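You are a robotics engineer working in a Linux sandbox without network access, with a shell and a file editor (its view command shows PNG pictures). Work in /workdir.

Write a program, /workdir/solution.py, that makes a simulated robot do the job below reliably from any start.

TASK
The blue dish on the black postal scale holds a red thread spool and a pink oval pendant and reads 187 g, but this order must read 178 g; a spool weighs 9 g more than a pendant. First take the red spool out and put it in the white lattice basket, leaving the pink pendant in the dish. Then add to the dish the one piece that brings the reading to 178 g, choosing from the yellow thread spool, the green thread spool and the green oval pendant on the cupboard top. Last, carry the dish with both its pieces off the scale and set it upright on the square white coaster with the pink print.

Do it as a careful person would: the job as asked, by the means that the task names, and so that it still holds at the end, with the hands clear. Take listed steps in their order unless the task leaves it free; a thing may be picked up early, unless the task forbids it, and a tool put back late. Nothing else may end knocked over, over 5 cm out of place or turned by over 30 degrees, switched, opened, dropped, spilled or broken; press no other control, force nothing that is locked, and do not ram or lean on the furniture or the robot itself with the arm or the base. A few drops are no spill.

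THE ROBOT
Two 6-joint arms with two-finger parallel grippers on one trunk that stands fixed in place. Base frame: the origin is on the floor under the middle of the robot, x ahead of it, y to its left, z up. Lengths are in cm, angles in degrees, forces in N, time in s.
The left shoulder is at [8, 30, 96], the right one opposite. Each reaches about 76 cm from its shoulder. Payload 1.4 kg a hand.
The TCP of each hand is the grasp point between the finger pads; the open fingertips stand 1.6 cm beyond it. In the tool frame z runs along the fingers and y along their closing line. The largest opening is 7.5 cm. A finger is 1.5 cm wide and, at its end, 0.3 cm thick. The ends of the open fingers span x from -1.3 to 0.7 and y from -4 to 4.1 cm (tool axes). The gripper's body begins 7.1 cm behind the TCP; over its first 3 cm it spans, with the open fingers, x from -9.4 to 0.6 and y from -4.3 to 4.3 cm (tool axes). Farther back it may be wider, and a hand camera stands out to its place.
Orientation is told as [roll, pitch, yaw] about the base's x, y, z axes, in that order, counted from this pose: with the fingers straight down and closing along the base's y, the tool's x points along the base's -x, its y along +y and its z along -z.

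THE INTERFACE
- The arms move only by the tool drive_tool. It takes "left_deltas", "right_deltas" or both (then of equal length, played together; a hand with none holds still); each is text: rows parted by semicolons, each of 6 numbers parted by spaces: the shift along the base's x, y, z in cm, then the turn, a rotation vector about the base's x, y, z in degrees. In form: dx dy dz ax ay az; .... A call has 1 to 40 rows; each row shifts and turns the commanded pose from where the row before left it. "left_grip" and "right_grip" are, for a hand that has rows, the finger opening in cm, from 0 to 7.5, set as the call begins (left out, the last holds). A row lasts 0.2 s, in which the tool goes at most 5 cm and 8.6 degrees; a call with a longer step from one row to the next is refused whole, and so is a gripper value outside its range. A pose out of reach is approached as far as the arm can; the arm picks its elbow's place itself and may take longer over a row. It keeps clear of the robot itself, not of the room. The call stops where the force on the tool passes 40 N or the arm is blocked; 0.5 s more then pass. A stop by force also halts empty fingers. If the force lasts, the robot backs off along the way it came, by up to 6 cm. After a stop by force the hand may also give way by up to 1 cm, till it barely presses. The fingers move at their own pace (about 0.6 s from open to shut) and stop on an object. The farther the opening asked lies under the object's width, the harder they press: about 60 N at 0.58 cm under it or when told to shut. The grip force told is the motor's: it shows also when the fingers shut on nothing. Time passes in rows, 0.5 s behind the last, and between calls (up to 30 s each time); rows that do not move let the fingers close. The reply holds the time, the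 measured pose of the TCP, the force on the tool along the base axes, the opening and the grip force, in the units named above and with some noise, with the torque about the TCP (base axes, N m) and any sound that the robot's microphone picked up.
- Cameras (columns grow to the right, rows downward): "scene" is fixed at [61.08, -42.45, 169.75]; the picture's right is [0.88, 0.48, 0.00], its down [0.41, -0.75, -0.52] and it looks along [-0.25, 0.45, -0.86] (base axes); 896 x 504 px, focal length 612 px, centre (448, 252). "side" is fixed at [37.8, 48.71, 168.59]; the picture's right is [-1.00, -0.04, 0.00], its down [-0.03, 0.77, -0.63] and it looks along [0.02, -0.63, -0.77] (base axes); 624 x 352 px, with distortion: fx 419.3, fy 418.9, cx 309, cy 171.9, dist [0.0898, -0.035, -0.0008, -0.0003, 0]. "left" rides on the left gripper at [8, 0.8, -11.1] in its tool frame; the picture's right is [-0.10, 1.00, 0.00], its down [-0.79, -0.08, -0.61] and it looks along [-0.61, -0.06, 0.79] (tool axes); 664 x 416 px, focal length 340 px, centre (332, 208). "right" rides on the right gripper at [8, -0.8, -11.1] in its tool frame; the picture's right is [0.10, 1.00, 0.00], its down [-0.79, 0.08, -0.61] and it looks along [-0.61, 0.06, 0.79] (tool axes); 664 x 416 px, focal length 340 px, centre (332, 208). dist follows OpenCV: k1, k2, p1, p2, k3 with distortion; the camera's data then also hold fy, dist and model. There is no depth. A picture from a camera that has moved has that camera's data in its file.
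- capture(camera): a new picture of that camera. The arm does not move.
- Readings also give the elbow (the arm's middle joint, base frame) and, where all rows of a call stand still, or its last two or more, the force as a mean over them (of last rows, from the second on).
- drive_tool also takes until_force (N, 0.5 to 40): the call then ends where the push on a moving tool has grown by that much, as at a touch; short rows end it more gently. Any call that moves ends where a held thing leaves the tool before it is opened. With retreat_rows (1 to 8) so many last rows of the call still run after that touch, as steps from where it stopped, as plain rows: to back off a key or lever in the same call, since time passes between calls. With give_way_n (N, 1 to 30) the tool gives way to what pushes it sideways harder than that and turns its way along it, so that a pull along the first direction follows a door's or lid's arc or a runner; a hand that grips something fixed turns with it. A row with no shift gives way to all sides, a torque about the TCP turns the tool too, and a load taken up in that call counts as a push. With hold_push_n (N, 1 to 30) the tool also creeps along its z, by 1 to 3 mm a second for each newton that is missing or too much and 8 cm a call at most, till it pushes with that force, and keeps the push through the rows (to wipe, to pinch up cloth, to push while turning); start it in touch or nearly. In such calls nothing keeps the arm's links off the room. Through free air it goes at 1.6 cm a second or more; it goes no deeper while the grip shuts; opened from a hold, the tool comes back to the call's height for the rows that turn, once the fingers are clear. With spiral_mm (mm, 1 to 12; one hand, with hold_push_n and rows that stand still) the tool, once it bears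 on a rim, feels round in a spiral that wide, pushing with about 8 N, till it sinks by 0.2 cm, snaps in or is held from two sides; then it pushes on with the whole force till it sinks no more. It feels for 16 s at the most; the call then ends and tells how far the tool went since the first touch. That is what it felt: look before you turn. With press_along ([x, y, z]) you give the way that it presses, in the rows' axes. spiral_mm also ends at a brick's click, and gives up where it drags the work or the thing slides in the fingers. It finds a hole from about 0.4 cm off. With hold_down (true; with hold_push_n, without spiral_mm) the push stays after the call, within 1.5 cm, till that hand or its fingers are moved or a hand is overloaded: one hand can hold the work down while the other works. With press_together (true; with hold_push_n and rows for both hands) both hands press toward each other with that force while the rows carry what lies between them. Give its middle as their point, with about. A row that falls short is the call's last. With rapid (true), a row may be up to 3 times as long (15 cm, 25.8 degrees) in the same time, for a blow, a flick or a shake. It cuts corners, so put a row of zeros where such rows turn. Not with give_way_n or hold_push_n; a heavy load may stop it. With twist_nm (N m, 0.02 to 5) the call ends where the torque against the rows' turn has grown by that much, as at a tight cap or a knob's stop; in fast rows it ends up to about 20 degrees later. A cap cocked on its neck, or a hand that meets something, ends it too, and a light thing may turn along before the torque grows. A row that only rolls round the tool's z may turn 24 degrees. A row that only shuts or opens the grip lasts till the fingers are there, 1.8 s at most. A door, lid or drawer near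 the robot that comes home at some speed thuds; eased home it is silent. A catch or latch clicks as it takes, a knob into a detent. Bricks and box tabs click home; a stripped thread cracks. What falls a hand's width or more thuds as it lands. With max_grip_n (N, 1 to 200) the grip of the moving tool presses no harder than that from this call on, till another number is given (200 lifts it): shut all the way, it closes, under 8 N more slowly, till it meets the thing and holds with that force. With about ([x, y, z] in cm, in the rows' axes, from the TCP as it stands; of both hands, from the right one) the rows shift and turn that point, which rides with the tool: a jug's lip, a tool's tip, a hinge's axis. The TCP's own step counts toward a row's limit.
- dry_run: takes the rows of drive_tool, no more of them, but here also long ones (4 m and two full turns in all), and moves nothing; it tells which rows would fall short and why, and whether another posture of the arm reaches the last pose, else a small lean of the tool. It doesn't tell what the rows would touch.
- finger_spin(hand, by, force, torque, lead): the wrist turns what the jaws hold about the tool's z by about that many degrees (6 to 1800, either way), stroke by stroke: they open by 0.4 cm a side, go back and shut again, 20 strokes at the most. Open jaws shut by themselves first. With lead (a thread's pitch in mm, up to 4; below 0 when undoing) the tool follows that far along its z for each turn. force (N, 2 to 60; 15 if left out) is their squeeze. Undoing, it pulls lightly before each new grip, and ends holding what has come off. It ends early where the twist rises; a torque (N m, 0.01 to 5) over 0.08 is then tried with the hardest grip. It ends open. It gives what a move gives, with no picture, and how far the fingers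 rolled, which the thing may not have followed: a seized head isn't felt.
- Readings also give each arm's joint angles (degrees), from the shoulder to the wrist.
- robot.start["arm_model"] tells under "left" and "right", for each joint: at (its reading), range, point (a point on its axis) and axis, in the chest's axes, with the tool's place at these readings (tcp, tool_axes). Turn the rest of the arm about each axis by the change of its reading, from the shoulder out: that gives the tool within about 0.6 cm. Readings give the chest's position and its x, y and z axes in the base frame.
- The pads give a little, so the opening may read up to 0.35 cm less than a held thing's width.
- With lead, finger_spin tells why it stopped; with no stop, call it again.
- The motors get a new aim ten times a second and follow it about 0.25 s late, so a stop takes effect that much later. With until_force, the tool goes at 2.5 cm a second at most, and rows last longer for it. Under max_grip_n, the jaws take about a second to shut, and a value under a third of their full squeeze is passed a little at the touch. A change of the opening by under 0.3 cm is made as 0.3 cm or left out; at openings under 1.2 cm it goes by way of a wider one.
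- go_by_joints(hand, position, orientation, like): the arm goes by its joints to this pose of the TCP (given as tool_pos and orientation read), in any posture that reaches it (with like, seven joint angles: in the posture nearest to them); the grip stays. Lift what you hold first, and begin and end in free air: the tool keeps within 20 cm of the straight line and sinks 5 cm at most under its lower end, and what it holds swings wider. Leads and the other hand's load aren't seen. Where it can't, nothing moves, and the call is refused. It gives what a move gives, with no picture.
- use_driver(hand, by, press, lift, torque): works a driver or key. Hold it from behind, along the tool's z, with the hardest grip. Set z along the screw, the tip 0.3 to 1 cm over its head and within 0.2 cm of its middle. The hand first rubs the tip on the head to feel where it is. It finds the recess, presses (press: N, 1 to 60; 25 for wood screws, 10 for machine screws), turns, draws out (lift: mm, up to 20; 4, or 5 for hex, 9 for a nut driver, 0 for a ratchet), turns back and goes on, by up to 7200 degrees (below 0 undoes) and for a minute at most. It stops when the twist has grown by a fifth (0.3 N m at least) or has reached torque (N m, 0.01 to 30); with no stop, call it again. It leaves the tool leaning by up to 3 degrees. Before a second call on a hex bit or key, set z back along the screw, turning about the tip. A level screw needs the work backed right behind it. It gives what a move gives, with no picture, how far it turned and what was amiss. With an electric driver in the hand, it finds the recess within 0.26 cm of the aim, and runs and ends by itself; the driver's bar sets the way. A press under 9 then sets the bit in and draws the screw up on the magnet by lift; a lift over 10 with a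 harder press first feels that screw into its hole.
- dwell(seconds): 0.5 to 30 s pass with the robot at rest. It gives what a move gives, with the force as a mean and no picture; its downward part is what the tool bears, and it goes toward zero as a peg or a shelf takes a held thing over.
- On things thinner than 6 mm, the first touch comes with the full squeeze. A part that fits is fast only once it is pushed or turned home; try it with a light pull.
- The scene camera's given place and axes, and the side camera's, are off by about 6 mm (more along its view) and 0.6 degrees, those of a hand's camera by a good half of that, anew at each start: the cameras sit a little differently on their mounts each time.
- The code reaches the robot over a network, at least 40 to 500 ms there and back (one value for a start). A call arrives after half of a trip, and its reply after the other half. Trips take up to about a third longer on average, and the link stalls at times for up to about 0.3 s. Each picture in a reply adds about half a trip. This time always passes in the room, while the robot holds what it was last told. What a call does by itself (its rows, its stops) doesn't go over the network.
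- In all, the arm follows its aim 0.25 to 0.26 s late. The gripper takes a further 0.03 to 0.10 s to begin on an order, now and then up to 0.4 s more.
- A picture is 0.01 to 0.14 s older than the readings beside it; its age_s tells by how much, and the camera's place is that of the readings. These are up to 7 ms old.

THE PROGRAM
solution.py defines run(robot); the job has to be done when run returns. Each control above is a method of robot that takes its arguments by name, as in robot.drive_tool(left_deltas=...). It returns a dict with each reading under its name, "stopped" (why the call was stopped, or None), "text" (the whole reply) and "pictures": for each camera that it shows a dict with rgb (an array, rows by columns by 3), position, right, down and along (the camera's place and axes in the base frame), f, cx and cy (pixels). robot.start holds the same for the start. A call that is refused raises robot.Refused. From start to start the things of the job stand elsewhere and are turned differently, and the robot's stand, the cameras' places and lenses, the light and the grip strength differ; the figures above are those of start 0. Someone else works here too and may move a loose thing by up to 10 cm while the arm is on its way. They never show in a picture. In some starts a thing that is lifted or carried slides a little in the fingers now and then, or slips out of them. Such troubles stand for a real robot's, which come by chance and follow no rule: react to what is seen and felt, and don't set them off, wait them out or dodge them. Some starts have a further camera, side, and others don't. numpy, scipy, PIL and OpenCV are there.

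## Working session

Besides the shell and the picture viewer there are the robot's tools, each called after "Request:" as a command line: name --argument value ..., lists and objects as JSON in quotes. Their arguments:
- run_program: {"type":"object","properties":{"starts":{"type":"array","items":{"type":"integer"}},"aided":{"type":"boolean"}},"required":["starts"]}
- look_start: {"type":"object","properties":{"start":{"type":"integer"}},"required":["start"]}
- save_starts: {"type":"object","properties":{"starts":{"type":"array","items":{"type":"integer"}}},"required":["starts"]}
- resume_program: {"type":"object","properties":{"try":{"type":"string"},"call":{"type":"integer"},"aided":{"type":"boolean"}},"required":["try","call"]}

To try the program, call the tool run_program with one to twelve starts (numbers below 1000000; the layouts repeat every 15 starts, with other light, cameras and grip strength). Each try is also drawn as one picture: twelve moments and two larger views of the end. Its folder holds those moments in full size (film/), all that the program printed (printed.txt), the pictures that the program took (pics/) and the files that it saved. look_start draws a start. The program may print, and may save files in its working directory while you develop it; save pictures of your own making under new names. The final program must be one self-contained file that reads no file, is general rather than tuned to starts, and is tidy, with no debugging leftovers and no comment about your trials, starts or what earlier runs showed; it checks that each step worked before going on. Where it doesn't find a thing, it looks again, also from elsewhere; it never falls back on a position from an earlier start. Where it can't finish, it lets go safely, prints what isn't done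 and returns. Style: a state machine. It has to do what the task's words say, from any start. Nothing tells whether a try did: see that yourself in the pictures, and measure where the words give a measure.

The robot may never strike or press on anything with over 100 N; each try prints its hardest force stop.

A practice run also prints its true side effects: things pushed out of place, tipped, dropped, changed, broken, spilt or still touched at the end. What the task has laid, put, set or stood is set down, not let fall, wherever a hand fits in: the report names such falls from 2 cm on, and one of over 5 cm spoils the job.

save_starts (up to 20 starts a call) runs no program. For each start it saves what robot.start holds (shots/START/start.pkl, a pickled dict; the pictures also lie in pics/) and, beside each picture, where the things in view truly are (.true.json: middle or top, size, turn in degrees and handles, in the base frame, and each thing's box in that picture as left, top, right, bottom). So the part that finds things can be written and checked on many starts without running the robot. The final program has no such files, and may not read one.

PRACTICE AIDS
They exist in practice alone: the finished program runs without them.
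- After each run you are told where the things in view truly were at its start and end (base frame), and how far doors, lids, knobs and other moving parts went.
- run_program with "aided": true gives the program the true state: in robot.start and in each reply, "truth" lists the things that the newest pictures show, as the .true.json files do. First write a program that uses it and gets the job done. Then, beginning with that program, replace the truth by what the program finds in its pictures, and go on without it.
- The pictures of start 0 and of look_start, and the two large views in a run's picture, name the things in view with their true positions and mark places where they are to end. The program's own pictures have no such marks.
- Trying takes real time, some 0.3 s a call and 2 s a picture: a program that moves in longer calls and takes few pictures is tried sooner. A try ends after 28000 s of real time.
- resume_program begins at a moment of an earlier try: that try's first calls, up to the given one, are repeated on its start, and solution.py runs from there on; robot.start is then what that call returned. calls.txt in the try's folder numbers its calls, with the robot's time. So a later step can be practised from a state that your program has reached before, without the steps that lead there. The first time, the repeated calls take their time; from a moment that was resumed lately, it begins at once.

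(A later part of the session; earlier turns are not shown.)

Request:
run_program --starts '[33,34,35,36,37,39,40,41,42,43,44,45]'

```text
start 33: the program ran to its end; ended at 186 s after 141 calls; force stops 0; side effects: none; picture: runs/011_start33/film.png
truly, at the start (base frame, cm): thread spool middle [57.2, -7.8, 89.3], turned -94.0 degrees; white basket middle [52.0, -26.0, 88.0], turned -90.0 degrees; green resin pendant middle [44.4, 8.8, 85.4], turned -55.0 degrees; blue bead dish middle [57.6, -6.0, 89.3], turned -90.0 degrees; pink inked coaster middle [62.3, 14.4, 85.2], turned 161.0 degrees; purple paper tape middle [50.8, -22.7, 86.8], turned -141.0 degrees; pink paper tape middle [52.8, -28.5, 86.0], turned -141.0 degrees; thread spool middle [46.0, 18.0, 87.1], turned -90.0 degrees; postal scale tare button middle [47.2, -11.5, 86.9], slid to -0.0 (shut 0.0, open 0.2); thread spool middle [64.0, 26.0, 87.1], turned -90.0 degrees; postal scale middle [55.8, -6.0, 85.9], turned -90.0 degrees; sponge middle [70.0, -30.0, 86.6]; pink resin pendant middle [59.1, -5.7, 87.6], turned -87.0 degrees; desk lamp middle [63.9, -44.0, 107.8], turned -90.0 degrees; resin lamp start key middle [66.8, 56.0, 94.0], slid to -0.0 (shut 0.0, open 0.2); tags drawer middle [81.2, 26.0, 87.4], slid to 0.0 (shut 0.0, open 11.0)
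truly, at the end (base frame, cm): thread spool middle [54.8, -24.8, 87.4], turned -115.0 degrees; white basket middle [52.5, -26.0, 88.0], turned -90.0 degrees; green resin pendant middle [60.7, 13.9, 86.4], turned -106.0 degrees; blue bead dish middle [62.2, 14.5, 87.9], turned -90.0 degrees; pink inked coaster middle [62.3, 14.4, 85.2], turned 161.0 degrees; purple paper tape middle [51.2, -22.7, 86.8], turned -141.0 degrees; thread spool middle [46.0, 18.0, 87.1], turned -90.0 degrees; pink paper tape middle [53.3, -28.5, 86.0], turned -141.0 degrees; postal scale tare button middle [47.2, -11.5, 86.9], slid to -0.0 (shut 0.0, open 0.2); postal scale middle [55.8, -6.0, 85.9], turned -90.0 degrees; thread spool middle [64.0, 26.0, 87.1], turned -90.0 degrees
truly, parts that move: postal scale tare button slides from 0 (shut) to 2 (open) mm: -0 at the start, -0 to -0 on the way, -0 at the end; resin lamp start key slides from 0 (shut) to 2 (open) mm: -0 at the start, -0 to -0 on the way, -0 at the end; tags drawer slides from 0 (shut) to 110 (open) mm: 0 at the start, 0 to 0 on the way, 0 at the end; resin lamp drawer slides from 0 (shut) to 105 (open) mm: 0 at the start, 0 to 0 on the way, 0 at the end; middle craft cupboard door turns from 0 (shut) to 108 (open) degrees: 0 at the start, 0 to 0 on the way, 0 at the end; charms drawer slides from 0 (shut) to 110 (open) mm: 0 at the start, 0 to 0 on the way, 0 at the end; clips drawer slides from 0 (shut) to 110 (open) mm: 0 at the start, 0 to 0 on the way, 0 at the end; glue remover spray trigger turns from 0 (shut) to 20 (open) degrees: -0 at the start, -0 to -0 on the way, -0 at the end

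start 34: the program ran to its end; ended at 203 s after 143 calls; force stops 0; side effects: none; picture: runs/011_start34/film.png
truly, at the start (base frame, cm): thread spool middle [52.2, -7.8, 89.3], turned -94.0 degrees; white basket middle [47.0, -26.0, 88.0], turned -90.0 degrees; green resin pendant middle [37.2, 6.9, 85.4], turned -147.0 degrees; blue bead dish middle [52.6, -6.0, 89.3], turned -90.0 degrees; pink inked coaster middle [54.0, 16.4, 85.2], turned 171.0 degrees; thread spool middle [41.0, 18.0, 87.1], turned -90.0 degrees; purple paper tape middle [45.8, -22.7, 86.8], turned -141.0 degrees; pink paper tape middle [47.8, -28.5, 86.0], turned -141.0 degrees; thread spool middle [59.0, 26.0, 87.1], turned -90.0 degrees; postal scale tare button middle [42.2, -11.5, 86.9], slid to -0.0 (shut 0.0, open 0.2); postal scale middle [50.8, -6.0, 85.9], turned -90.0 degrees; pink resin pendant middle [54.1, -5.7, 87.6], turned -87.0 degrees; resin lamp start key middle [61.8, 56.0, 94.0], slid to -0.0 (shut 0.0, open 0.2); sponge middle [65.0, -30.0, 86.6]; tags drawer middle [76.2, 26.0, 87.4], slid to 0.0 (shut 0.0, open 11.0); desk lamp middle [58.9, -44.0, 107.8], turned -90.0 degrees
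truly, at the end (base frame, cm): thread spool middle [47.1, -24.9, 87.4], turned -130.0 degrees; white basket middle [45.7, -26.2, 88.0], turned -85.0 degrees; green resin pendant middle [53.7, 15.4, 86.5], turned 180.0 degrees; blue bead dish middle [54.5, 16.2, 87.9], turned -91.0 degrees; pink inked coaster middle [54.0, 16.4, 85.2], turned 171.0 degrees; purple paper tape middle [43.8, -22.8, 86.8], turned -137.0 degrees; pink paper tape middle [46.6, -29.1, 86.0], turned -136.0 degrees; thread spool middle [41.0, 18.0, 87.1], turned -90.0 degrees; postal scale tare button middle [42.2, -11.5, 86.9], slid to -0.0 (shut 0.0, open 0.2); thread spool middle [59.0, 26.0, 87.1], turned -90.0 degrees; postal scale middle [50.8, -6.0, 85.9], turned -90.0 degrees; pink resin pendant middle [56.2, 16.4, 86.1], turned -83.0 degrees; desk lamp middle [58.9, -44.0, 107.8], turned -90.0 degrees; sponge middle [65.0, -30.0, 86.6]; resin lamp start key middle [61.8, 56.0, 94.0], slid to -0.0 (shut 0.0, open 0.2)
truly, parts that move: postal scale tare button slides from 0 (shut) to 2 (open) mm: -0 at the start, -0 to -0 on the way, -0 at the end; resin lamp start key slides from 0 (shut) to 2 (open) mm: -0 at the start, -0 to -0 on the way, -0 at the end; tags drawer slides from 0 (shut) to 110 (open) mm: 0 at the start, 0 to 0 on the way, 0 at the end; thread drawer slides from 0 (shut) to 110 (open) mm: 0 at the start, 0 to 0 on the way, 0 at the end; charms drawer slides from 0 (shut) to 110 (open) mm: 0 at the start, 0 to 0 on the way, 0 at the end; clips drawer slides from 0 (shut) to 110 (open) mm: 0 at the start, 0 to 0 on the way, 0 at the end; glue remover spray trigger turns from 0 (shut) to 20 (open) degrees: -0 at the start, -0 to -0 on the way, -0 at the end; desk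 lamp switch slides from 0 (shut) to 2 (open) mm: -0 at the start, -0 to -0 on the way, -0 at the end

start 35: the program ran to its end; ended at 230 s after 144 calls; force stops 0; side effects: none; picture: runs/011_start35/film.png
truly, at the start (base frame, cm): thread spool middle [47.2, 2.2, 89.3], turned -94.0 degrees; white basket middle [42.0, -16.0, 88.0], turned -90.0 degrees; green resin pendant middle [33.4, 19.1, 85.4], turned -39.0 degrees; blue bead dish middle [47.6, 4.0, 89.3], turned -90.0 degrees; pink inked coaster middle [49.1, 20.5, 85.2], turned 94.0 degrees; thread spool middle [36.0, 28.0, 87.1], turned -90.0 degrees; thread spool middle [54.0, 36.0, 87.1], turned -90.0 degrees; pink paper tape middle [42.8, -18.5, 86.0], turned -141.0 degrees; purple paper tape middle [40.8, -12.7, 86.8], turned -141.0 degrees; postal scale middle [45.8, 4.0, 85.9], turned -90.0 degrees; pink resin pendant middle [49.1, 4.3, 87.6], turned -87.0 degrees; desk lamp middle [53.9, -34.0, 107.8], turned -90.0 degrees; postal scale tare button middle [37.2, -1.5, 86.9], slid to -0.0 (shut 0.0, open 0.2); sponge middle [60.0, -20.0, 86.6]; desk lamp switch middle [61.1, -38.7, 87.2], slid to -0.0 (shut 0.0, open 0.2); erasers drawer middle [71.2, 25.7, 87.4], slid to 0.0 (shut 0.0, open 11.0)
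truly, at the end (base frame, cm): thread spool middle [44.4, -14.8, 87.4], turned -134.0 degrees; white basket middle [42.1, -16.0, 88.0], turned -90.0 degrees; green resin pendant middle [47.9, 20.0, 86.1], turned -29.0 degrees; blue bead dish middle [49.2, 20.5, 87.9], turned -92.0 degrees; pink inked coaster middle [49.1, 20.5, 85.2], turned 94.0 degrees; thread spool middle [36.0, 28.0, 87.1], turned -90.0 degrees; pink paper tape middle [42.9, -18.5, 86.0], turned -141.0 degrees; purple paper tape middle [40.9, -12.7, 86.8], turned -141.0 degrees; thread spool middle [54.0, 36.0, 87.1], turned -90.0 degrees; pink resin pendant middle [50.9, 20.7, 86.1], turned -84.0 degrees; postal scale tare button middle [37.2, -1.5, 86.9], slid to -0.0 (shut 0.0, open 0.2); desk lamp middle [53.9, -34.0, 107.8], turned -90.0 degrees; sponge middle [60.0, -20.0, 86.6]; desk lamp switch middle [61.1, -38.7, 87.2], slid to -0.0 (shut 0.0, open 0.2); postal scale middle [45.8, 4.0, 85.9], turned -90.0 degrees; resin lamp start key middle [56.8, 66.0, 94.0], slid to -0.0 (shut 0.0, open 0.2)
truly, parts that move: postal scale tare button slides from 0 (shut) to 2 (open) mm: -0 at the start, -0 to -0 on the way, -0 at the end; desk lamp switch slides from 0 (shut) to 2 (open) mm: -0 at the start, -0 to -0 on the way, -0 at the end; erasers drawer slides from 0 (shut) to 110 (open) mm: 0 at the start, 0 to 0 on the way, 0 at the end; tags drawer slides from 0 (shut) to 110 (open) mm: 0 at the start, 0 to 0 on the way, 0 at the end; tape drawer slides from 0 (shut) to 110 (open) mm: 0 at the start, 0 to 0 on the way, 0 at the end; charms drawer slides from 0 (shut) to 110 (open) mm: 0 at the start, 0 to 0 on the way, 0 at the end; resin lamp start key slides from 0 (shut) to 2 (open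) mm: -0 at the start, -0 to -0 on the way, -0 at the end; glue remover spray trigger turns from 0 (shut) to 20 (open) degrees: -0 at the start, -0 to -0 on the way, -0 at the end

start 36: the program ran to its end; ended at 156 s after 131 calls; force stops 0; side effects: none; picture: runs/011_start36/film.png
truly, at the start (base frame, cm): thread spool middle [52.2, -2.8, 89.3], turned -94.0 degrees; white basket middle [47.0, -21.0, 88.0], turned -90.0 degrees; green resin pendant middle [41.1, 14.6, 85.4], turned 38.0 degrees; blue bead dish middle [52.6, -1.0, 89.3], turned -90.0 degrees; pink inked coaster middle [58.8, 17.2, 85.2], turned 98.0 degrees; thread spool middle [41.0, 23.0, 87.1], turned -90.0 degrees; pink paper tape middle [47.8, -23.5, 86.0], turned -141.0 degrees; thread spool middle [59.0, 31.0, 87.1], turned -90.0 degrees; purple paper tape middle [45.8, -17.7, 86.8], turned -141.0 degrees; postal scale tare button middle [42.2, -6.5, 86.9], slid to -0.0 (shut 0.0, open 0.2); postal scale middle [50.8, -1.0, 85.9], turned -90.0 degrees; pink resin pendant middle [54.1, -0.7, 87.6], turned -87.0 degrees; sponge middle [65.0, -25.0, 86.6]; desk lamp middle [58.9, -39.0, 107.8], turned -90.0 degrees; tags drawer middle [76.2, 31.0, 87.4], slid to 0.0 (shut 0.0, open 11.0); charms drawer middle [76.2, 31.0, 94.3], slid to 0.0 (shut 0.0, open 11.0)
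truly, at the end (base frame, cm): thread spool middle [49.6, -20.0, 87.4], turned -123.0 degrees; white basket middle [47.1, -21.0, 88.0], turned -90.0 degrees; green resin pendant middle [59.1, 15.5, 86.6], turned -7.0 degrees; blue bead dish middle [59.6, 17.2, 87.9], turned -90.0 degrees; pink inked coaster middle [58.8, 17.2, 85.2], turned 98.0 degrees; thread spool middle [41.0, 23.0, 87.1], turned -90.0 degrees; purple paper tape middle [45.6, -17.7, 86.8], turned -142.0 degrees; pink paper tape middle [47.8, -23.6, 86.0], turned -141.0 degrees; postal scale tare button middle [42.2, -6.5, 86.9], slid to -0.0 (shut 0.0, open 0.2); thread spool middle [59.0, 31.0, 87.1], turned -90.0 degrees; desk lamp middle [58.9, -39.0, 107.8], turned -90.0 degrees; postal scale middle [50.8, -1.0, 85.9], turned -90.0 degrees; sponge middle [65.0, -25.0, 86.6]; pink resin pendant middle [61.1, 16.0, 86.1], turned -95.0 degrees; desk lamp switch middle [66.1, -43.7, 87.2], slid to -0.0 (shut 0.0, open 0.2)
truly, parts that move: postal scale tare button slides from 0 (shut) to 2 (open) mm: -0 at the start, -0 to -0 on the way, -0 at the end; tags drawer slides from 0 (shut) to 110 (open) mm: 0 at the start, 0 to 0 on the way, 0 at the end; charms drawer slides from 0 (shut) to 110 (open) mm: 0 at the start, 0 to 0 on the way, 0 at the end; erasers drawer slides from 0 (shut) to 110 (open) mm: 0 at the start, 0 to 0 on the way, 0 at the end; tape drawer slides from 0 (shut) to 110 (open) mm: 0 at the start, 0 to 0 on the way, 0 at the end; resin lamp start key slides from 0 (shut) to 2 (open) mm: -0 at the start, -0 to -0 on the way, -0 at the end; desk lamp switch slides from 0 (shut) to 2 (open) mm: -0 at the start, -0 to -0 on the way, -0 at the end; glue remover spray trigger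 turns from 0 (shut) to 20 (open) degrees: -0 at the start, -0 to -0 on the way, -0 at the end

start 37: the program ran to its end; ended at 171 s after 132 calls; force stops 0; side effects: none; picture: runs/011_start37/film.png
truly, at the start (base frame, cm): thread spool middle [52.2, -7.8, 89.3], turned -94.0 degrees; white basket middle [47.0, -26.0, 88.0], turned -90.0 degrees; green resin pendant middle [50.9, 7.8, 85.4], turned -65.0 degrees; blue bead dish middle [52.6, -6.0, 89.3], turned -90.0 degrees; pink inked coaster middle [60.9, 15.5, 85.2], turned -121.0 degrees; thread spool middle [41.0, 18.0, 87.1], turned -90.0 degrees; purple paper tape middle [45.8, -22.7, 86.8], turned -141.0 degrees; pink paper tape middle [47.8, -28.5, 86.0], turned -141.0 degrees; thread spool middle [59.0, 26.0, 87.1], turned -90.0 degrees; postal scale tare button middle [42.2, -11.5, 86.9], slid to -0.0 (shut 0.0, open 0.2); postal scale middle [50.8, -6.0, 85.9], turned -90.0 degrees; pink resin pendant middle [54.1, -5.7, 87.6], turned -87.0 degrees; sponge middle [65.0, -30.0, 86.6]; desk lamp middle [58.9, -44.0, 107.8], turned -90.0 degrees; tags drawer middle [76.2, 26.0, 87.4], slid to 0.0 (shut 0.0, open 11.0); charms drawer middle [76.2, 26.0, 94.3], slid to 0.0 (shut 0.0, open 11.0)
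truly, at the end (base frame, cm): thread spool middle [49.4, -25.1, 87.4], turned -124.0 degrees; white basket middle [47.0, -26.0, 88.0], turned -90.0 degrees; green resin pendant middle [60.1, 14.7, 86.4], turned -95.0 degrees; blue bead dish middle [61.3, 15.6, 87.9], turned -91.0 degrees; pink inked coaster middle [60.9, 15.5, 85.2], turned -121.0 degrees; purple paper tape middle [45.8, -22.7, 86.8], turned -141.0 degrees; pink paper tape middle [47.8, -28.6, 86.0], turned -141.0 degrees; thread spool middle [41.0, 18.0, 87.1], turned -90.0 degrees; postal scale tare button middle [42.2, -11.5, 86.9], slid to -0.0 (shut 0.0, open 0.2); postal scale middle [50.8, -6.0, 85.9], turned -90.0 degrees; thread spool middle [59.0, 26.0, 87.1], turned -90.0 degrees; desk lamp middle [58.9, -44.0, 107.8], turned -90.0 degrees; sponge middle [65.0, -30.0, 86.6]; pink resin pendant middle [62.8, 15.8, 86.1], turned -89.0 degrees
truly, parts that move: postal scale tare button slides from 0 (shut) to 2 (open) mm: -0 at the start, -0 to -0 on the way, -0 at the end; tags drawer slides from 0 (shut) to 110 (open) mm: 0 at the start, 0 to 0 on the way, 0 at the end; charms drawer slides from 0 (shut) to 110 (open) mm: 0 at the start, 0 to 0 on the way, 0 at the end; thread drawer slides from 0 (shut) to 110 (open) mm: 0 at the start, 0 to 0 on the way, 0 at the end; clips drawer slides from 0 (shut) to 110 (open) mm: 0 at the start, 0 to 0 on the way, 0 at the end; glue remover spray trigger turns from 0 (shut) to 20 (open) degrees: -0 at the start, -0 to -0 on the way, -0 at the end; desk lamp switch slides from 0 (shut) to 2 (open) mm: -0 at the start, -0 to -0 on the way, -0 at the end; tape drawer slides from 0 (shut) to 110 (open) mm: 0 at the start, 0 to 0 on the way, -0 at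 the end

start 39: the program ran to its end; ended at 200 s after 141 calls; force stops 0; side effects: none; picture: runs/011_start39/film.png
truly, at the start (base frame, cm): thread spool middle [57.2, -7.8, 89.3], turned -94.0 degrees; white basket middle [52.0, -26.0, 88.0], turned -90.0 degrees; green resin pendant middle [50.3, 7.5, 85.4], turned 33.0 degrees; blue bead dish middle [57.6, -6.0, 89.3], turned -90.0 degrees; pink inked coaster middle [65.2, 15.9, 85.2], turned -25.0 degrees; purple paper tape middle [50.8, -22.7, 86.8], turned -141.0 degrees; pink paper tape middle [52.8, -28.5, 86.0], turned -141.0 degrees; thread spool middle [46.0, 18.0, 87.1], turned -90.0 degrees; postal scale tare button middle [47.2, -11.5, 86.9], slid to -0.0 (shut 0.0, open 0.2); thread spool middle [64.0, 26.0, 87.1], turned -90.0 degrees; postal scale middle [55.8, -6.0, 85.9], turned -90.0 degrees; sponge middle [70.0, -30.0, 86.6]; pink resin pendant middle [59.1, -5.7, 87.6], turned -87.0 degrees; desk lamp middle [63.9, -44.0, 107.8], turned -90.0 degrees; desk lamp switch middle [71.1, -48.7, 87.2], slid to -0.0 (shut 0.0, open 0.2); tags drawer middle [81.2, 26.0, 87.4], slid to 0.0 (shut 0.0, open 11.0)
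truly, at the end (base frame, cm): thread spool middle [54.3, -24.8, 87.4], turned -114.0 degrees; white basket middle [52.0, -26.0, 88.0], turned -90.0 degrees; green resin pendant middle [64.3, 15.7, 86.6], turned 11.0 degrees; blue bead dish middle [65.1, 15.9, 87.9], turned -86.0 degrees; pink inked coaster middle [65.2, 15.9, 85.2], turned -25.0 degrees; purple paper tape middle [50.8, -22.7, 86.8], turned -141.0 degrees; thread spool middle [46.0, 18.0, 87.1], turned -90.0 degrees; pink paper tape middle [52.8, -28.5, 86.0], turned -141.0 degrees; postal scale tare button middle [47.2, -11.5, 86.9], slid to -0.0 (shut 0.0, open 0.2); postal scale middle [55.8, -6.0, 85.9], turned -90.0 degrees; thread spool middle [64.0, 26.0, 87.1], turned -90.0 degrees
truly, parts that move: postal scale tare button slides from 0 (shut) to 2 (open) mm: -0 at the start, -0 to -0 on the way, -0 at the end; desk lamp switch slides from 0 (shut) to 2 (open) mm: -0 at the start, -0 to -0 on the way, -0 at the end; tags drawer slides from 0 (shut) to 110 (open) mm: 0 at the start, 0 to 0 on the way, 0 at the end; thread drawer slides from 0 (shut) to 110 (open) mm: 0 at the start, 0 to 0 on the way, 0 at the end; resin lamp drawer slides from 0 (shut) to 105 (open) mm: 0 at the start, 0 to 0 on the way, 0 at the end; charms drawer slides from 0 (shut) to 110 (open) mm: 0 at the start, 0 to 0 on the way, 0 at the end; clips drawer slides from 0 (shut) to 110 (open) mm: 0 at the start, 0 to 0 on the way, 0 at the end; glue remover spray trigger turns from 0 (shut) to 20 (open) degrees: -0 at the start, -0 to -0 on the way, -0 at the end

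start 40: the program ran to its end; ended at 186 s after 140 calls; force stops 0; side effects: none; picture: runs/011_start40/film.png
truly, at the start (base frame, cm): thread spool middle [52.2, -2.8, 89.3], turned -94.0 degrees; white basket middle [47.0, -21.0, 88.0], turned -90.0 degrees; green resin pendant middle [48.4, 13.4, 85.4], turned -21.0 degrees; blue bead dish middle [52.6, -1.0, 89.3], turned -90.0 degrees; pink inked coaster middle [58.9, 16.2, 85.2], turned -154.0 degrees; thread spool middle [41.0, 23.0, 87.1], turned -90.0 degrees; pink paper tape middle [47.8, -23.5, 86.0], turned -141.0 degrees; thread spool middle [59.0, 31.0, 87.1], turned -90.0 degrees; purple paper tape middle [45.8, -17.7, 86.8], turned -141.0 degrees; postal scale tare button middle [42.2, -6.5, 86.9], slid to -0.0 (shut 0.0, open 0.2); postal scale middle [50.8, -1.0, 85.9], turned -90.0 degrees; pink resin pendant middle [54.1, -0.7, 87.6], turned -87.0 degrees; sponge middle [65.0, -25.0, 86.6]; desk lamp middle [58.9, -39.0, 107.8], turned -90.0 degrees; tags drawer middle [76.2, 31.0, 87.4], slid to 0.0 (shut 0.0, open 11.0); charms drawer middle [76.2, 31.0, 94.3], slid to 0.0 (shut 0.0, open 11.0)
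truly, at the end (base frame, cm): thread spool middle [49.3, -19.9, 87.4], turned -124.0 degrees; white basket middle [47.0, -21.0, 88.0], turned -90.0 degrees; green resin pendant middle [58.2, 15.7, 86.5], turned -20.0 degrees; blue bead dish middle [58.9, 16.2, 87.9], turned -89.0 degrees; pink inked coaster middle [58.9, 16.2, 85.2], turned -154.0 degrees; thread spool middle [41.0, 23.0, 87.1], turned -90.0 degrees; pink paper tape middle [47.8, -23.5, 86.0], turned -141.0 degrees; purple paper tape middle [45.8, -17.7, 86.8], turned -141.0 degrees; postal scale tare button middle [42.2, -6.5, 86.9], slid to -0.0 (shut 0.0, open 0.2); thread spool middle [59.0, 31.0, 87.1], turned -90.0 degrees; desk lamp middle [58.9, -39.0, 107.8], turned -90.0 degrees; postal scale middle [50.8, -1.0, 85.9], turned -90.0 degrees; pink resin pendant middle [60.4, 16.6, 86.1], turned -85.0 degrees; sponge middle [65.0, -25.0, 86.6]; desk lamp switch middle [66.1, -43.7, 87.2], slid to -0.0 (shut 0.0, open 0.2)
truly, parts that move: postal scale tare button slides from 0 (shut) to 2 (open) mm: -0 at the start, -0 to -0 on the way, -0 at the end; tags drawer slides from 0 (shut) to 110 (open) mm: 0 at the start, 0 to 0 on the way, 0 at the end; charms drawer slides from 0 (shut) to 110 (open) mm: 0 at the start, 0 to 0 on the way, 0 at the end; erasers drawer slides from 0 (shut) to 110 (open) mm: 0 at the start, 0 to 0 on the way, 0 at the end; thread drawer slides from 0 (shut) to 110 (open) mm: 0 at the start, 0 to 0 on the way, 0 at the end; tape drawer slides from 0 (shut) to 110 (open) mm: 0 at the start, 0 to 0 on the way, 0 at the end; clips drawer slides from 0 (shut) to 110 (open) mm: 0 at the start, 0 to 0 on the way, 0 at the end; desk lamp switch slides from 0 (shut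) to 2 (open) mm: -0 at the start, -0 to -0 on the way, -0 at the end

start 41: the program ran to its end; ended at 199 s after 132 calls; force stops 0; side effects: none; picture: runs/011_start41/film.png
truly, at the start (base frame, cm): thread spool middle [52.2, -2.8, 89.3], turned -94.0 degrees; white basket middle [47.0, -21.0, 88.0], turned -90.0 degrees; green resin pendant middle [44.6, 12.9, 85.4], turned -15.0 degrees; blue bead dish middle [52.6, -1.0, 89.3], turned -90.0 degrees; pink inked coaster middle [57.3, 20.9, 85.2], turned 134.0 degrees; thread spool middle [41.0, 23.0, 87.1], turned -90.0 degrees; pink paper tape middle [47.8, -23.5, 86.0], turned -141.0 degrees; thread spool middle [59.0, 31.0, 87.1], turned -90.0 degrees; purple paper tape middle [45.8, -17.7, 86.8], turned -141.0 degrees; postal scale tare button middle [42.2, -6.5, 86.9], slid to -0.0 (shut 0.0, open 0.2); postal scale middle [50.8, -1.0, 85.9], turned -90.0 degrees; pink resin pendant middle [54.1, -0.7, 87.6], turned -87.0 degrees; sponge middle [65.0, -25.0, 86.6]; desk lamp middle [58.9, -39.0, 107.8], turned -90.0 degrees; tags drawer middle [76.2, 31.0, 87.4], slid to 0.0 (shut 0.0, open 11.0); charms drawer middle [76.2, 31.0, 94.3], slid to 0.0 (shut 0.0, open 11.0)
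truly, at the end (base frame, cm): thread spool middle [49.3, -20.1, 87.4], turned -123.0 degrees; white basket middle [47.2, -21.0, 88.0], turned -90.0 degrees; green resin pendant middle [56.6, 20.7, 86.6], turned -8.0 degrees; blue bead dish middle [57.1, 20.9, 87.9], turned -94.0 degrees; pink inked coaster middle [57.3, 20.9, 85.2], turned 134.0 degrees; thread spool middle [41.0, 23.0, 87.1], turned -90.0 degrees; pink paper tape middle [47.9, -23.7, 86.0], turned -141.0 degrees; purple paper tape middle [45.9, -17.7, 86.8], turned -141.0 degrees; postal scale tare button middle [42.2, -6.5, 86.9], slid to -0.0 (shut 0.0, open 0.2); thread spool middle [59.0, 31.0, 87.1], turned -90.0 degrees; pink resin pendant middle [58.8, 21.2, 86.1], turned -88.0 degrees; desk lamp middle [58.9, -39.0, 107.8], turned -90.0 degrees; postal scale middle [50.8, -1.0, 85.9], turned -90.0 degrees; sponge middle [65.0, -25.0, 86.6]; desk lamp switch middle [66.1, -43.7, 87.2], slid to -0.0 (shut 0.0, open 0.2)
truly, parts that move: postal scale tare button slides from 0 (shut) to 2 (open) mm: -0 at the start, -0 to -0 on the way, -0 at the end; tags drawer slides from 0 (shut) to 110 (open) mm: 0 at the start, 0 to 0 on the way, 0 at the end; charms drawer slides from 0 (shut) to 110 (open) mm: 0 at the start, 0 to 0 on the way, 0 at the end; erasers drawer slides from 0 (shut) to 110 (open) mm: 0 at the start, 0 to 0 on the way, 0 at the end; tape drawer slides from 0 (shut) to 110 (open) mm: 0 at the start, 0 to 0 on the way, 0 at the end; resin lamp start key slides from 0 (shut) to 2 (open) mm: -0 at the start, -0 to -0 on the way, -0 at the end; desk lamp switch slides from 0 (shut) to 2 (open) mm: -0 at the start, -0 to -0 on the way, -0 at the end; glue remover spray trigger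 turns from 0 (shut) to 20 (open) degrees: -0 at the start, -0 to -0 on the way, -0 at the end

start 42: the program ran to its end; ended at 177 s after 134 calls; force stops 0; side effects: none; picture: runs/011_start42/film.png
truly, at the start (base frame, cm): thread spool middle [52.2, -2.8, 89.3], turned -94.0 degrees; white basket middle [47.0, -21.0, 88.0], turned -90.0 degrees; green resin pendant middle [40.2, 13.5, 85.4], turned 173.0 degrees; blue bead dish middle [52.6, -1.0, 89.3], turned -90.0 degrees; pink inked coaster middle [56.2, 17.1, 85.2], turned -161.0 degrees; thread spool middle [41.0, 23.0, 87.1], turned -90.0 degrees; pink paper tape middle [47.8, -23.5, 86.0], turned -141.0 degrees; thread spool middle [59.0, 31.0, 87.1], turned -90.0 degrees; purple paper tape middle [45.8, -17.7, 86.8], turned -141.0 degrees; postal scale tare button middle [42.2, -6.5, 86.9], slid to -0.0 (shut 0.0, open 0.2); postal scale middle [50.8, -1.0, 85.9], turned -90.0 degrees; pink resin pendant middle [54.1, -0.7, 87.6], turned -87.0 degrees; sponge middle [65.0, -25.0, 86.6]; desk lamp middle [58.9, -39.0, 107.8], turned -90.0 degrees; tags drawer middle [76.2, 31.0, 87.4], slid to 0.0 (shut 0.0, open 11.0); charms drawer middle [76.2, 31.0, 94.3], slid to 0.0 (shut 0.0, open 11.0)
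truly, at the end (base frame, cm): thread spool middle [49.4, -19.8, 87.4], turned -124.0 degrees; white basket middle [47.0, -21.0, 88.0], turned -90.0 degrees; green resin pendant middle [55.2, 16.0, 86.4], turned 168.0 degrees; blue bead dish middle [56.3, 17.2, 87.9], turned -92.0 degrees; pink inked coaster middle [56.2, 17.1, 85.2], turned -161.0 degrees; thread spool middle [41.0, 23.0, 87.1], turned -90.0 degrees; pink paper tape middle [47.8, -23.5, 86.0], turned -141.0 degrees; purple paper tape middle [45.6, -17.7, 86.8], turned -141.0 degrees; postal scale tare button middle [42.2, -6.5, 86.9], slid to -0.0 (shut 0.0, open 0.2); thread spool middle [59.0, 31.0, 87.1], turned -90.0 degrees; desk lamp middle [58.9, -39.0, 107.8], turned -90.0 degrees; pink resin pendant middle [58.0, 17.5, 86.1], turned -87.0 degrees; postal scale middle [50.8, -1.0, 85.9], turned -90.0 degrees; sponge middle [65.0, -25.0, 86.6]; desk lamp switch middle [66.1, -43.7, 87.2], slid to -0.0 (shut 0.0, open 0.2)
truly, parts that move: postal scale tare button slides from 0 (shut) to 2 (open) mm: -0 at the start, -0 to -0 on the way, -0 at the end; tags drawer slides from 0 (shut) to 110 (open) mm: 0 at the start, 0 to 0 on the way, 0 at the end; charms drawer slides from 0 (shut) to 110 (open) mm: 0 at the start, 0 to 0 on the way, 0 at the end; erasers drawer slides from 0 (shut) to 110 (open) mm: 0 at the start, 0 to 0 on the way, 0 at the end; tape drawer slides from 0 (shut) to 110 (open) mm: 0 at the start, 0 to 0 on the way, 0 at the end; resin lamp start key slides from 0 (shut) to 2 (open) mm: -0 at the start, -0 to -0 on the way, -0 at the end; desk lamp switch slides from 0 (shut) to 2 (open) mm: -0 at the start, -0 to -0 on the way, -0 at the end; glue remover spray trigger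 turns from 0 (shut) to 20 (open) degrees: -0 at the start, -0 to -0 on the way, -0 at the end

start 43: the program ran to its end; ended at 191 s after 137 calls; force stops 0; side effects: none; picture: runs/011_start43/film.png
truly, at the start (base frame, cm): thread spool middle [52.2, -2.8, 89.3], turned -94.0 degrees; white basket middle [47.0, -21.0, 88.0], turned -90.0 degrees; green resin pendant middle [41.1, 14.1, 85.4], turned 178.0 degrees; blue bead dish middle [52.6, -1.0, 89.3], turned -90.0 degrees; pink inked coaster middle [57.9, 20.2, 85.2], turned -129.0 degrees; thread spool middle [41.0, 23.0, 87.1], turned -90.0 degrees; pink paper tape middle [47.8, -23.5, 86.0], turned -141.0 degrees; thread spool middle [59.0, 31.0, 87.1], turned -90.0 degrees; purple paper tape middle [45.8, -17.7, 86.8], turned -141.0 degrees; postal scale tare button middle [42.2, -6.5, 86.9], slid to -0.0 (shut 0.0, open 0.2); postal scale middle [50.8, -1.0, 85.9], turned -90.0 degrees; pink resin pendant middle [54.1, -0.7, 87.6], turned -87.0 degrees; sponge middle [65.0, -25.0, 86.6]; desk lamp middle [58.9, -39.0, 107.8], turned -90.0 degrees; tags drawer middle [76.2, 31.0, 87.4], slid to 0.0 (shut 0.0, open 11.0); charms drawer middle [76.2, 31.0, 94.3], slid to 0.0 (shut 0.0, open 11.0)
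truly, at the end (base frame, cm): thread spool middle [49.1, -19.8, 87.4], turned -124.0 degrees; white basket middle [47.0, -21.0, 88.0], turned -90.0 degrees; green resin pendant middle [57.4, 20.4, 86.6], turned -154.0 degrees; blue bead dish middle [58.0, 20.3, 87.9], turned -86.0 degrees; pink inked coaster middle [57.9, 20.2, 85.2], turned -129.0 degrees; thread spool middle [41.0, 23.0, 87.1], turned -90.0 degrees; pink paper tape middle [47.8, -23.5, 86.0], turned -141.0 degrees; purple paper tape middle [45.7, -17.6, 86.8], turned -142.0 degrees; postal scale tare button middle [42.2, -6.5, 86.9], slid to -0.0 (shut 0.0, open 0.2); thread spool middle [59.0, 31.0, 87.1], turned -90.0 degrees; desk lamp middle [58.9, -39.0, 107.8], turned -90.0 degrees; pink resin pendant middle [59.6, 20.8, 86.1], turned -81.0 degrees; postal scale middle [50.8, -1.0, 85.9], turned -90.0 degrees; sponge middle [65.0, -25.0, 86.6]; desk lamp switch middle [66.1, -43.7, 87.2], slid to -0.0 (shut 0.0, open 0.2)
truly, parts that move: postal scale tare button slides from 0 (shut) to 2 (open) mm: -0 at the start, -0 to -0 on the way, -0 at the end; tags drawer slides from 0 (shut) to 110 (open) mm: 0 at the start, 0 to 0 on the way, 0 at the end; charms drawer slides from 0 (shut) to 110 (open) mm: 0 at the start, 0 to 0 on the way, 0 at the end; erasers drawer slides from 0 (shut) to 110 (open) mm: 0 at the start, 0 to 0 on the way, 0 at the end; thread drawer slides from 0 (shut) to 110 (open) mm: 0 at the start, 0 to 0 on the way, 0 at the end; tape drawer slides from 0 (shut) to 110 (open) mm: 0 at the start, 0 to 0 on the way, 0 at the end; resin lamp start key slides from 0 (shut) to 2 (open) mm: -0 at the start, -0 to -0 on the way, -0 at the end; desk lamp switch slides from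 0 (shut) to 2 (open) mm: -0 at the start, -0 to -0 on the way, -0 at the end

start 44: the program ran to its end; ended at 170 s after 136 calls; force stops 0; side effects: none; picture: runs/011_start44/film.png
truly, at the start (base frame, cm): thread spool middle [47.2, 2.2, 89.3], turned -94.0 degrees; white basket middle [42.0, -16.0, 88.0], turned -90.0 degrees; green resin pendant middle [43.3, 18.0, 85.4], turned -53.0 degrees; blue bead dish middle [47.6, 4.0, 89.3], turned -90.0 degrees; pink inked coaster middle [51.7, 21.5, 85.2], turned -95.0 degrees; thread spool middle [36.0, 28.0, 87.1], turned -90.0 degrees; thread spool middle [54.0, 36.0, 87.1], turned -90.0 degrees; pink paper tape middle [42.8, -18.5, 86.0], turned -141.0 degrees; purple paper tape middle [40.8, -12.7, 86.8], turned -141.0 degrees; postal scale middle [45.8, 4.0, 85.9], turned -90.0 degrees; pink resin pendant middle [49.1, 4.3, 87.6], turned -87.0 degrees; postal scale tare button middle [37.2, -1.5, 86.9], slid to -0.0 (shut 0.0, open 0.2); desk lamp middle [53.9, -34.0, 107.8], turned -90.0 degrees; sponge middle [60.0, -20.0, 86.6]; erasers drawer middle [71.2, 25.7, 87.4], slid to 0.0 (shut 0.0, open 11.0); tags drawer middle [71.2, 36.0, 87.4], slid to 0.0 (shut 0.0, open 11.0)
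truly, at the end (base frame, cm): thread spool middle [43.6, -14.9, 87.4], turned -134.0 degrees; white basket middle [42.2, -16.2, 88.0], turned -89.0 degrees; green resin pendant middle [51.0, 20.3, 86.1], turned -34.0 degrees; blue bead dish middle [52.1, 20.8, 87.9], turned -94.0 degrees; pink inked coaster middle [51.8, 21.4, 85.2], turned -95.0 degrees; thread spool middle [36.0, 28.0, 87.1], turned -90.0 degrees; pink paper tape middle [42.7, -19.2, 86.0], turned -142.0 degrees; purple paper tape middle [40.6, -12.8, 86.8], turned -143.0 degrees; thread spool middle [54.0, 36.0, 87.1], turned -90.0 degrees; postal scale tare button middle [37.2, -1.5, 86.9], slid to -0.0 (shut 0.0, open 0.2); desk lamp middle [53.9, -34.0, 107.8], turned -90.0 degrees; pink resin pendant middle [53.9, 20.7, 86.1], turned -91.0 degrees; sponge middle [60.0, -20.0, 86.6]; desk lamp switch middle [61.1, -38.7, 87.2], slid to -0.0 (shut 0.0, open 0.2); postal scale middle [45.8, 4.0, 85.9], turned -90.0 degrees; resin lamp start key middle [56.8, 66.0, 94.0], slid to -0.0 (shut 0.0, open 0.2)
truly, parts that move: postal scale tare button slides from 0 (shut) to 2 (open) mm: -0 at the start, -0 to -0 on the way, -0 at the end; erasers drawer slides from 0 (shut) to 110 (open) mm: 0 at the start, 0 to 0 on the way, 0 at the end; tags drawer slides from 0 (shut) to 110 (open) mm: 0 at the start, 0 to 0 on the way, 0 at the end; tape drawer slides from 0 (shut) to 110 (open) mm: 0 at the start, 0 to 0 on the way, 0 at the end; charms drawer slides from 0 (shut) to 110 (open) mm: 0 at the start, 0 to 0 on the way, 0 at the end; desk lamp switch slides from 0 (shut) to 2 (open) mm: -0 at the start, -0 to -0 on the way, -0 at the end; resin lamp start key slides from 0 (shut) to 2 (open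) mm: -0 at the start, -0 to -0 on the way, -0 at the end; glue remover spray trigger turns from 0 (shut) to 20 (open) degrees: -0 at the start, -0 to -0 on the way, -0 at the end

start 45: the program ran to its end; ended at 170 s after 128 calls; force stops 0; side effects: none; picture: runs/011_start45/film.png
truly, at the start (base frame, cm): thread spool middle [52.2, -2.8, 89.3], turned -94.0 degrees; white basket middle [47.0, -21.0, 88.0], turned -90.0 degrees; green resin pendant middle [39.7, 12.0, 85.4], turned 100.0 degrees; blue bead dish middle [52.6, -1.0, 89.3], turned -90.0 degrees; pink inked coaster middle [60.9, 17.8, 85.2], turned -80.0 degrees; thread spool middle [41.0, 23.0, 87.1], turned -90.0 degrees; pink paper tape middle [47.8, -23.5, 86.0], turned -141.0 degrees; thread spool middle [59.0, 31.0, 87.1], turned -90.0 degrees; purple paper tape middle [45.8, -17.7, 86.8], turned -141.0 degrees; postal scale tare button middle [42.2, -6.5, 86.9], slid to -0.0 (shut 0.0, open 0.2); postal scale middle [50.8, -1.0, 85.9], turned -90.0 degrees; pink resin pendant middle [54.1, -0.7, 87.6], turned -87.0 degrees; sponge middle [65.0, -25.0, 86.6]; desk lamp middle [58.9, -39.0, 107.8], turned -90.0 degrees; tags drawer middle [76.2, 31.0, 87.4], slid to 0.0 (shut 0.0, open 11.0); charms drawer middle [76.2, 31.0, 94.3], slid to 0.0 (shut 0.0, open 11.0)
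truly, at the end (base frame, cm): thread spool middle [49.4, -19.9, 87.4], turned -134.0 degrees; white basket middle [47.0, -21.0, 88.0], turned -90.0 degrees; green resin pendant middle [59.6, 16.6, 86.1], turned 66.0 degrees; blue bead dish middle [60.7, 17.0, 87.9], turned -97.0 degrees; pink inked coaster middle [60.9, 17.8, 85.2], turned -80.0 degrees; thread spool middle [41.0, 23.0, 87.1], turned -90.0 degrees; pink paper tape middle [47.8, -23.5, 86.0], turned -141.0 degrees; purple paper tape middle [45.8, -17.7, 86.8], turned -141.0 degrees; postal scale tare button middle [42.2, -6.5, 86.9], slid to -0.0 (shut 0.0, open 0.2); thread spool middle [59.0, 31.0, 87.1], turned -90.0 degrees; desk lamp middle [58.9, -39.0, 107.8], turned -90.0 degrees; postal scale middle [50.8, -1.0, 85.9], turned -90.0 degrees; sponge middle [65.0, -25.0, 86.6]; pink resin pendant middle [62.4, 17.0, 86.1], turned -93.0 degrees; desk lamp switch middle [66.1, -43.7, 87.2], slid to -0.0 (shut 0.0, open 0.2)
truly, parts that move: postal scale tare button slides from 0 (shut) to 2 (open) mm: -0 at the start, -0 to -0 on the way, -0 at the end; tags drawer slides from 0 (shut) to 110 (open) mm: 0 at the start, 0 to 0 on the way, 0 at the end; charms drawer slides from 0 (shut) to 110 (open) mm: 0 at the start, 0 to 0 on the way, 0 at the end; erasers drawer slides from 0 (shut) to 110 (open) mm: 0 at the start, 0 to 0 on the way, 0 at the end; tape drawer slides from 0 (shut) to 110 (open) mm: 0 at the start, 0 to 0 on the way, 0 at the end; clips drawer slides from 0 (shut) to 110 (open) mm: 0 at the start, 0 to 0 on the way, 0 at the end; desk lamp switch slides from 0 (shut) to 2 (open) mm: -0 at the start, -0 to -0 on the way, -0 at the end; glue remover spray trigger turns from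 0 (shut) to 20 (open) degrees: -0 at the start, -0 to -0 on the way, -0 at the end
```

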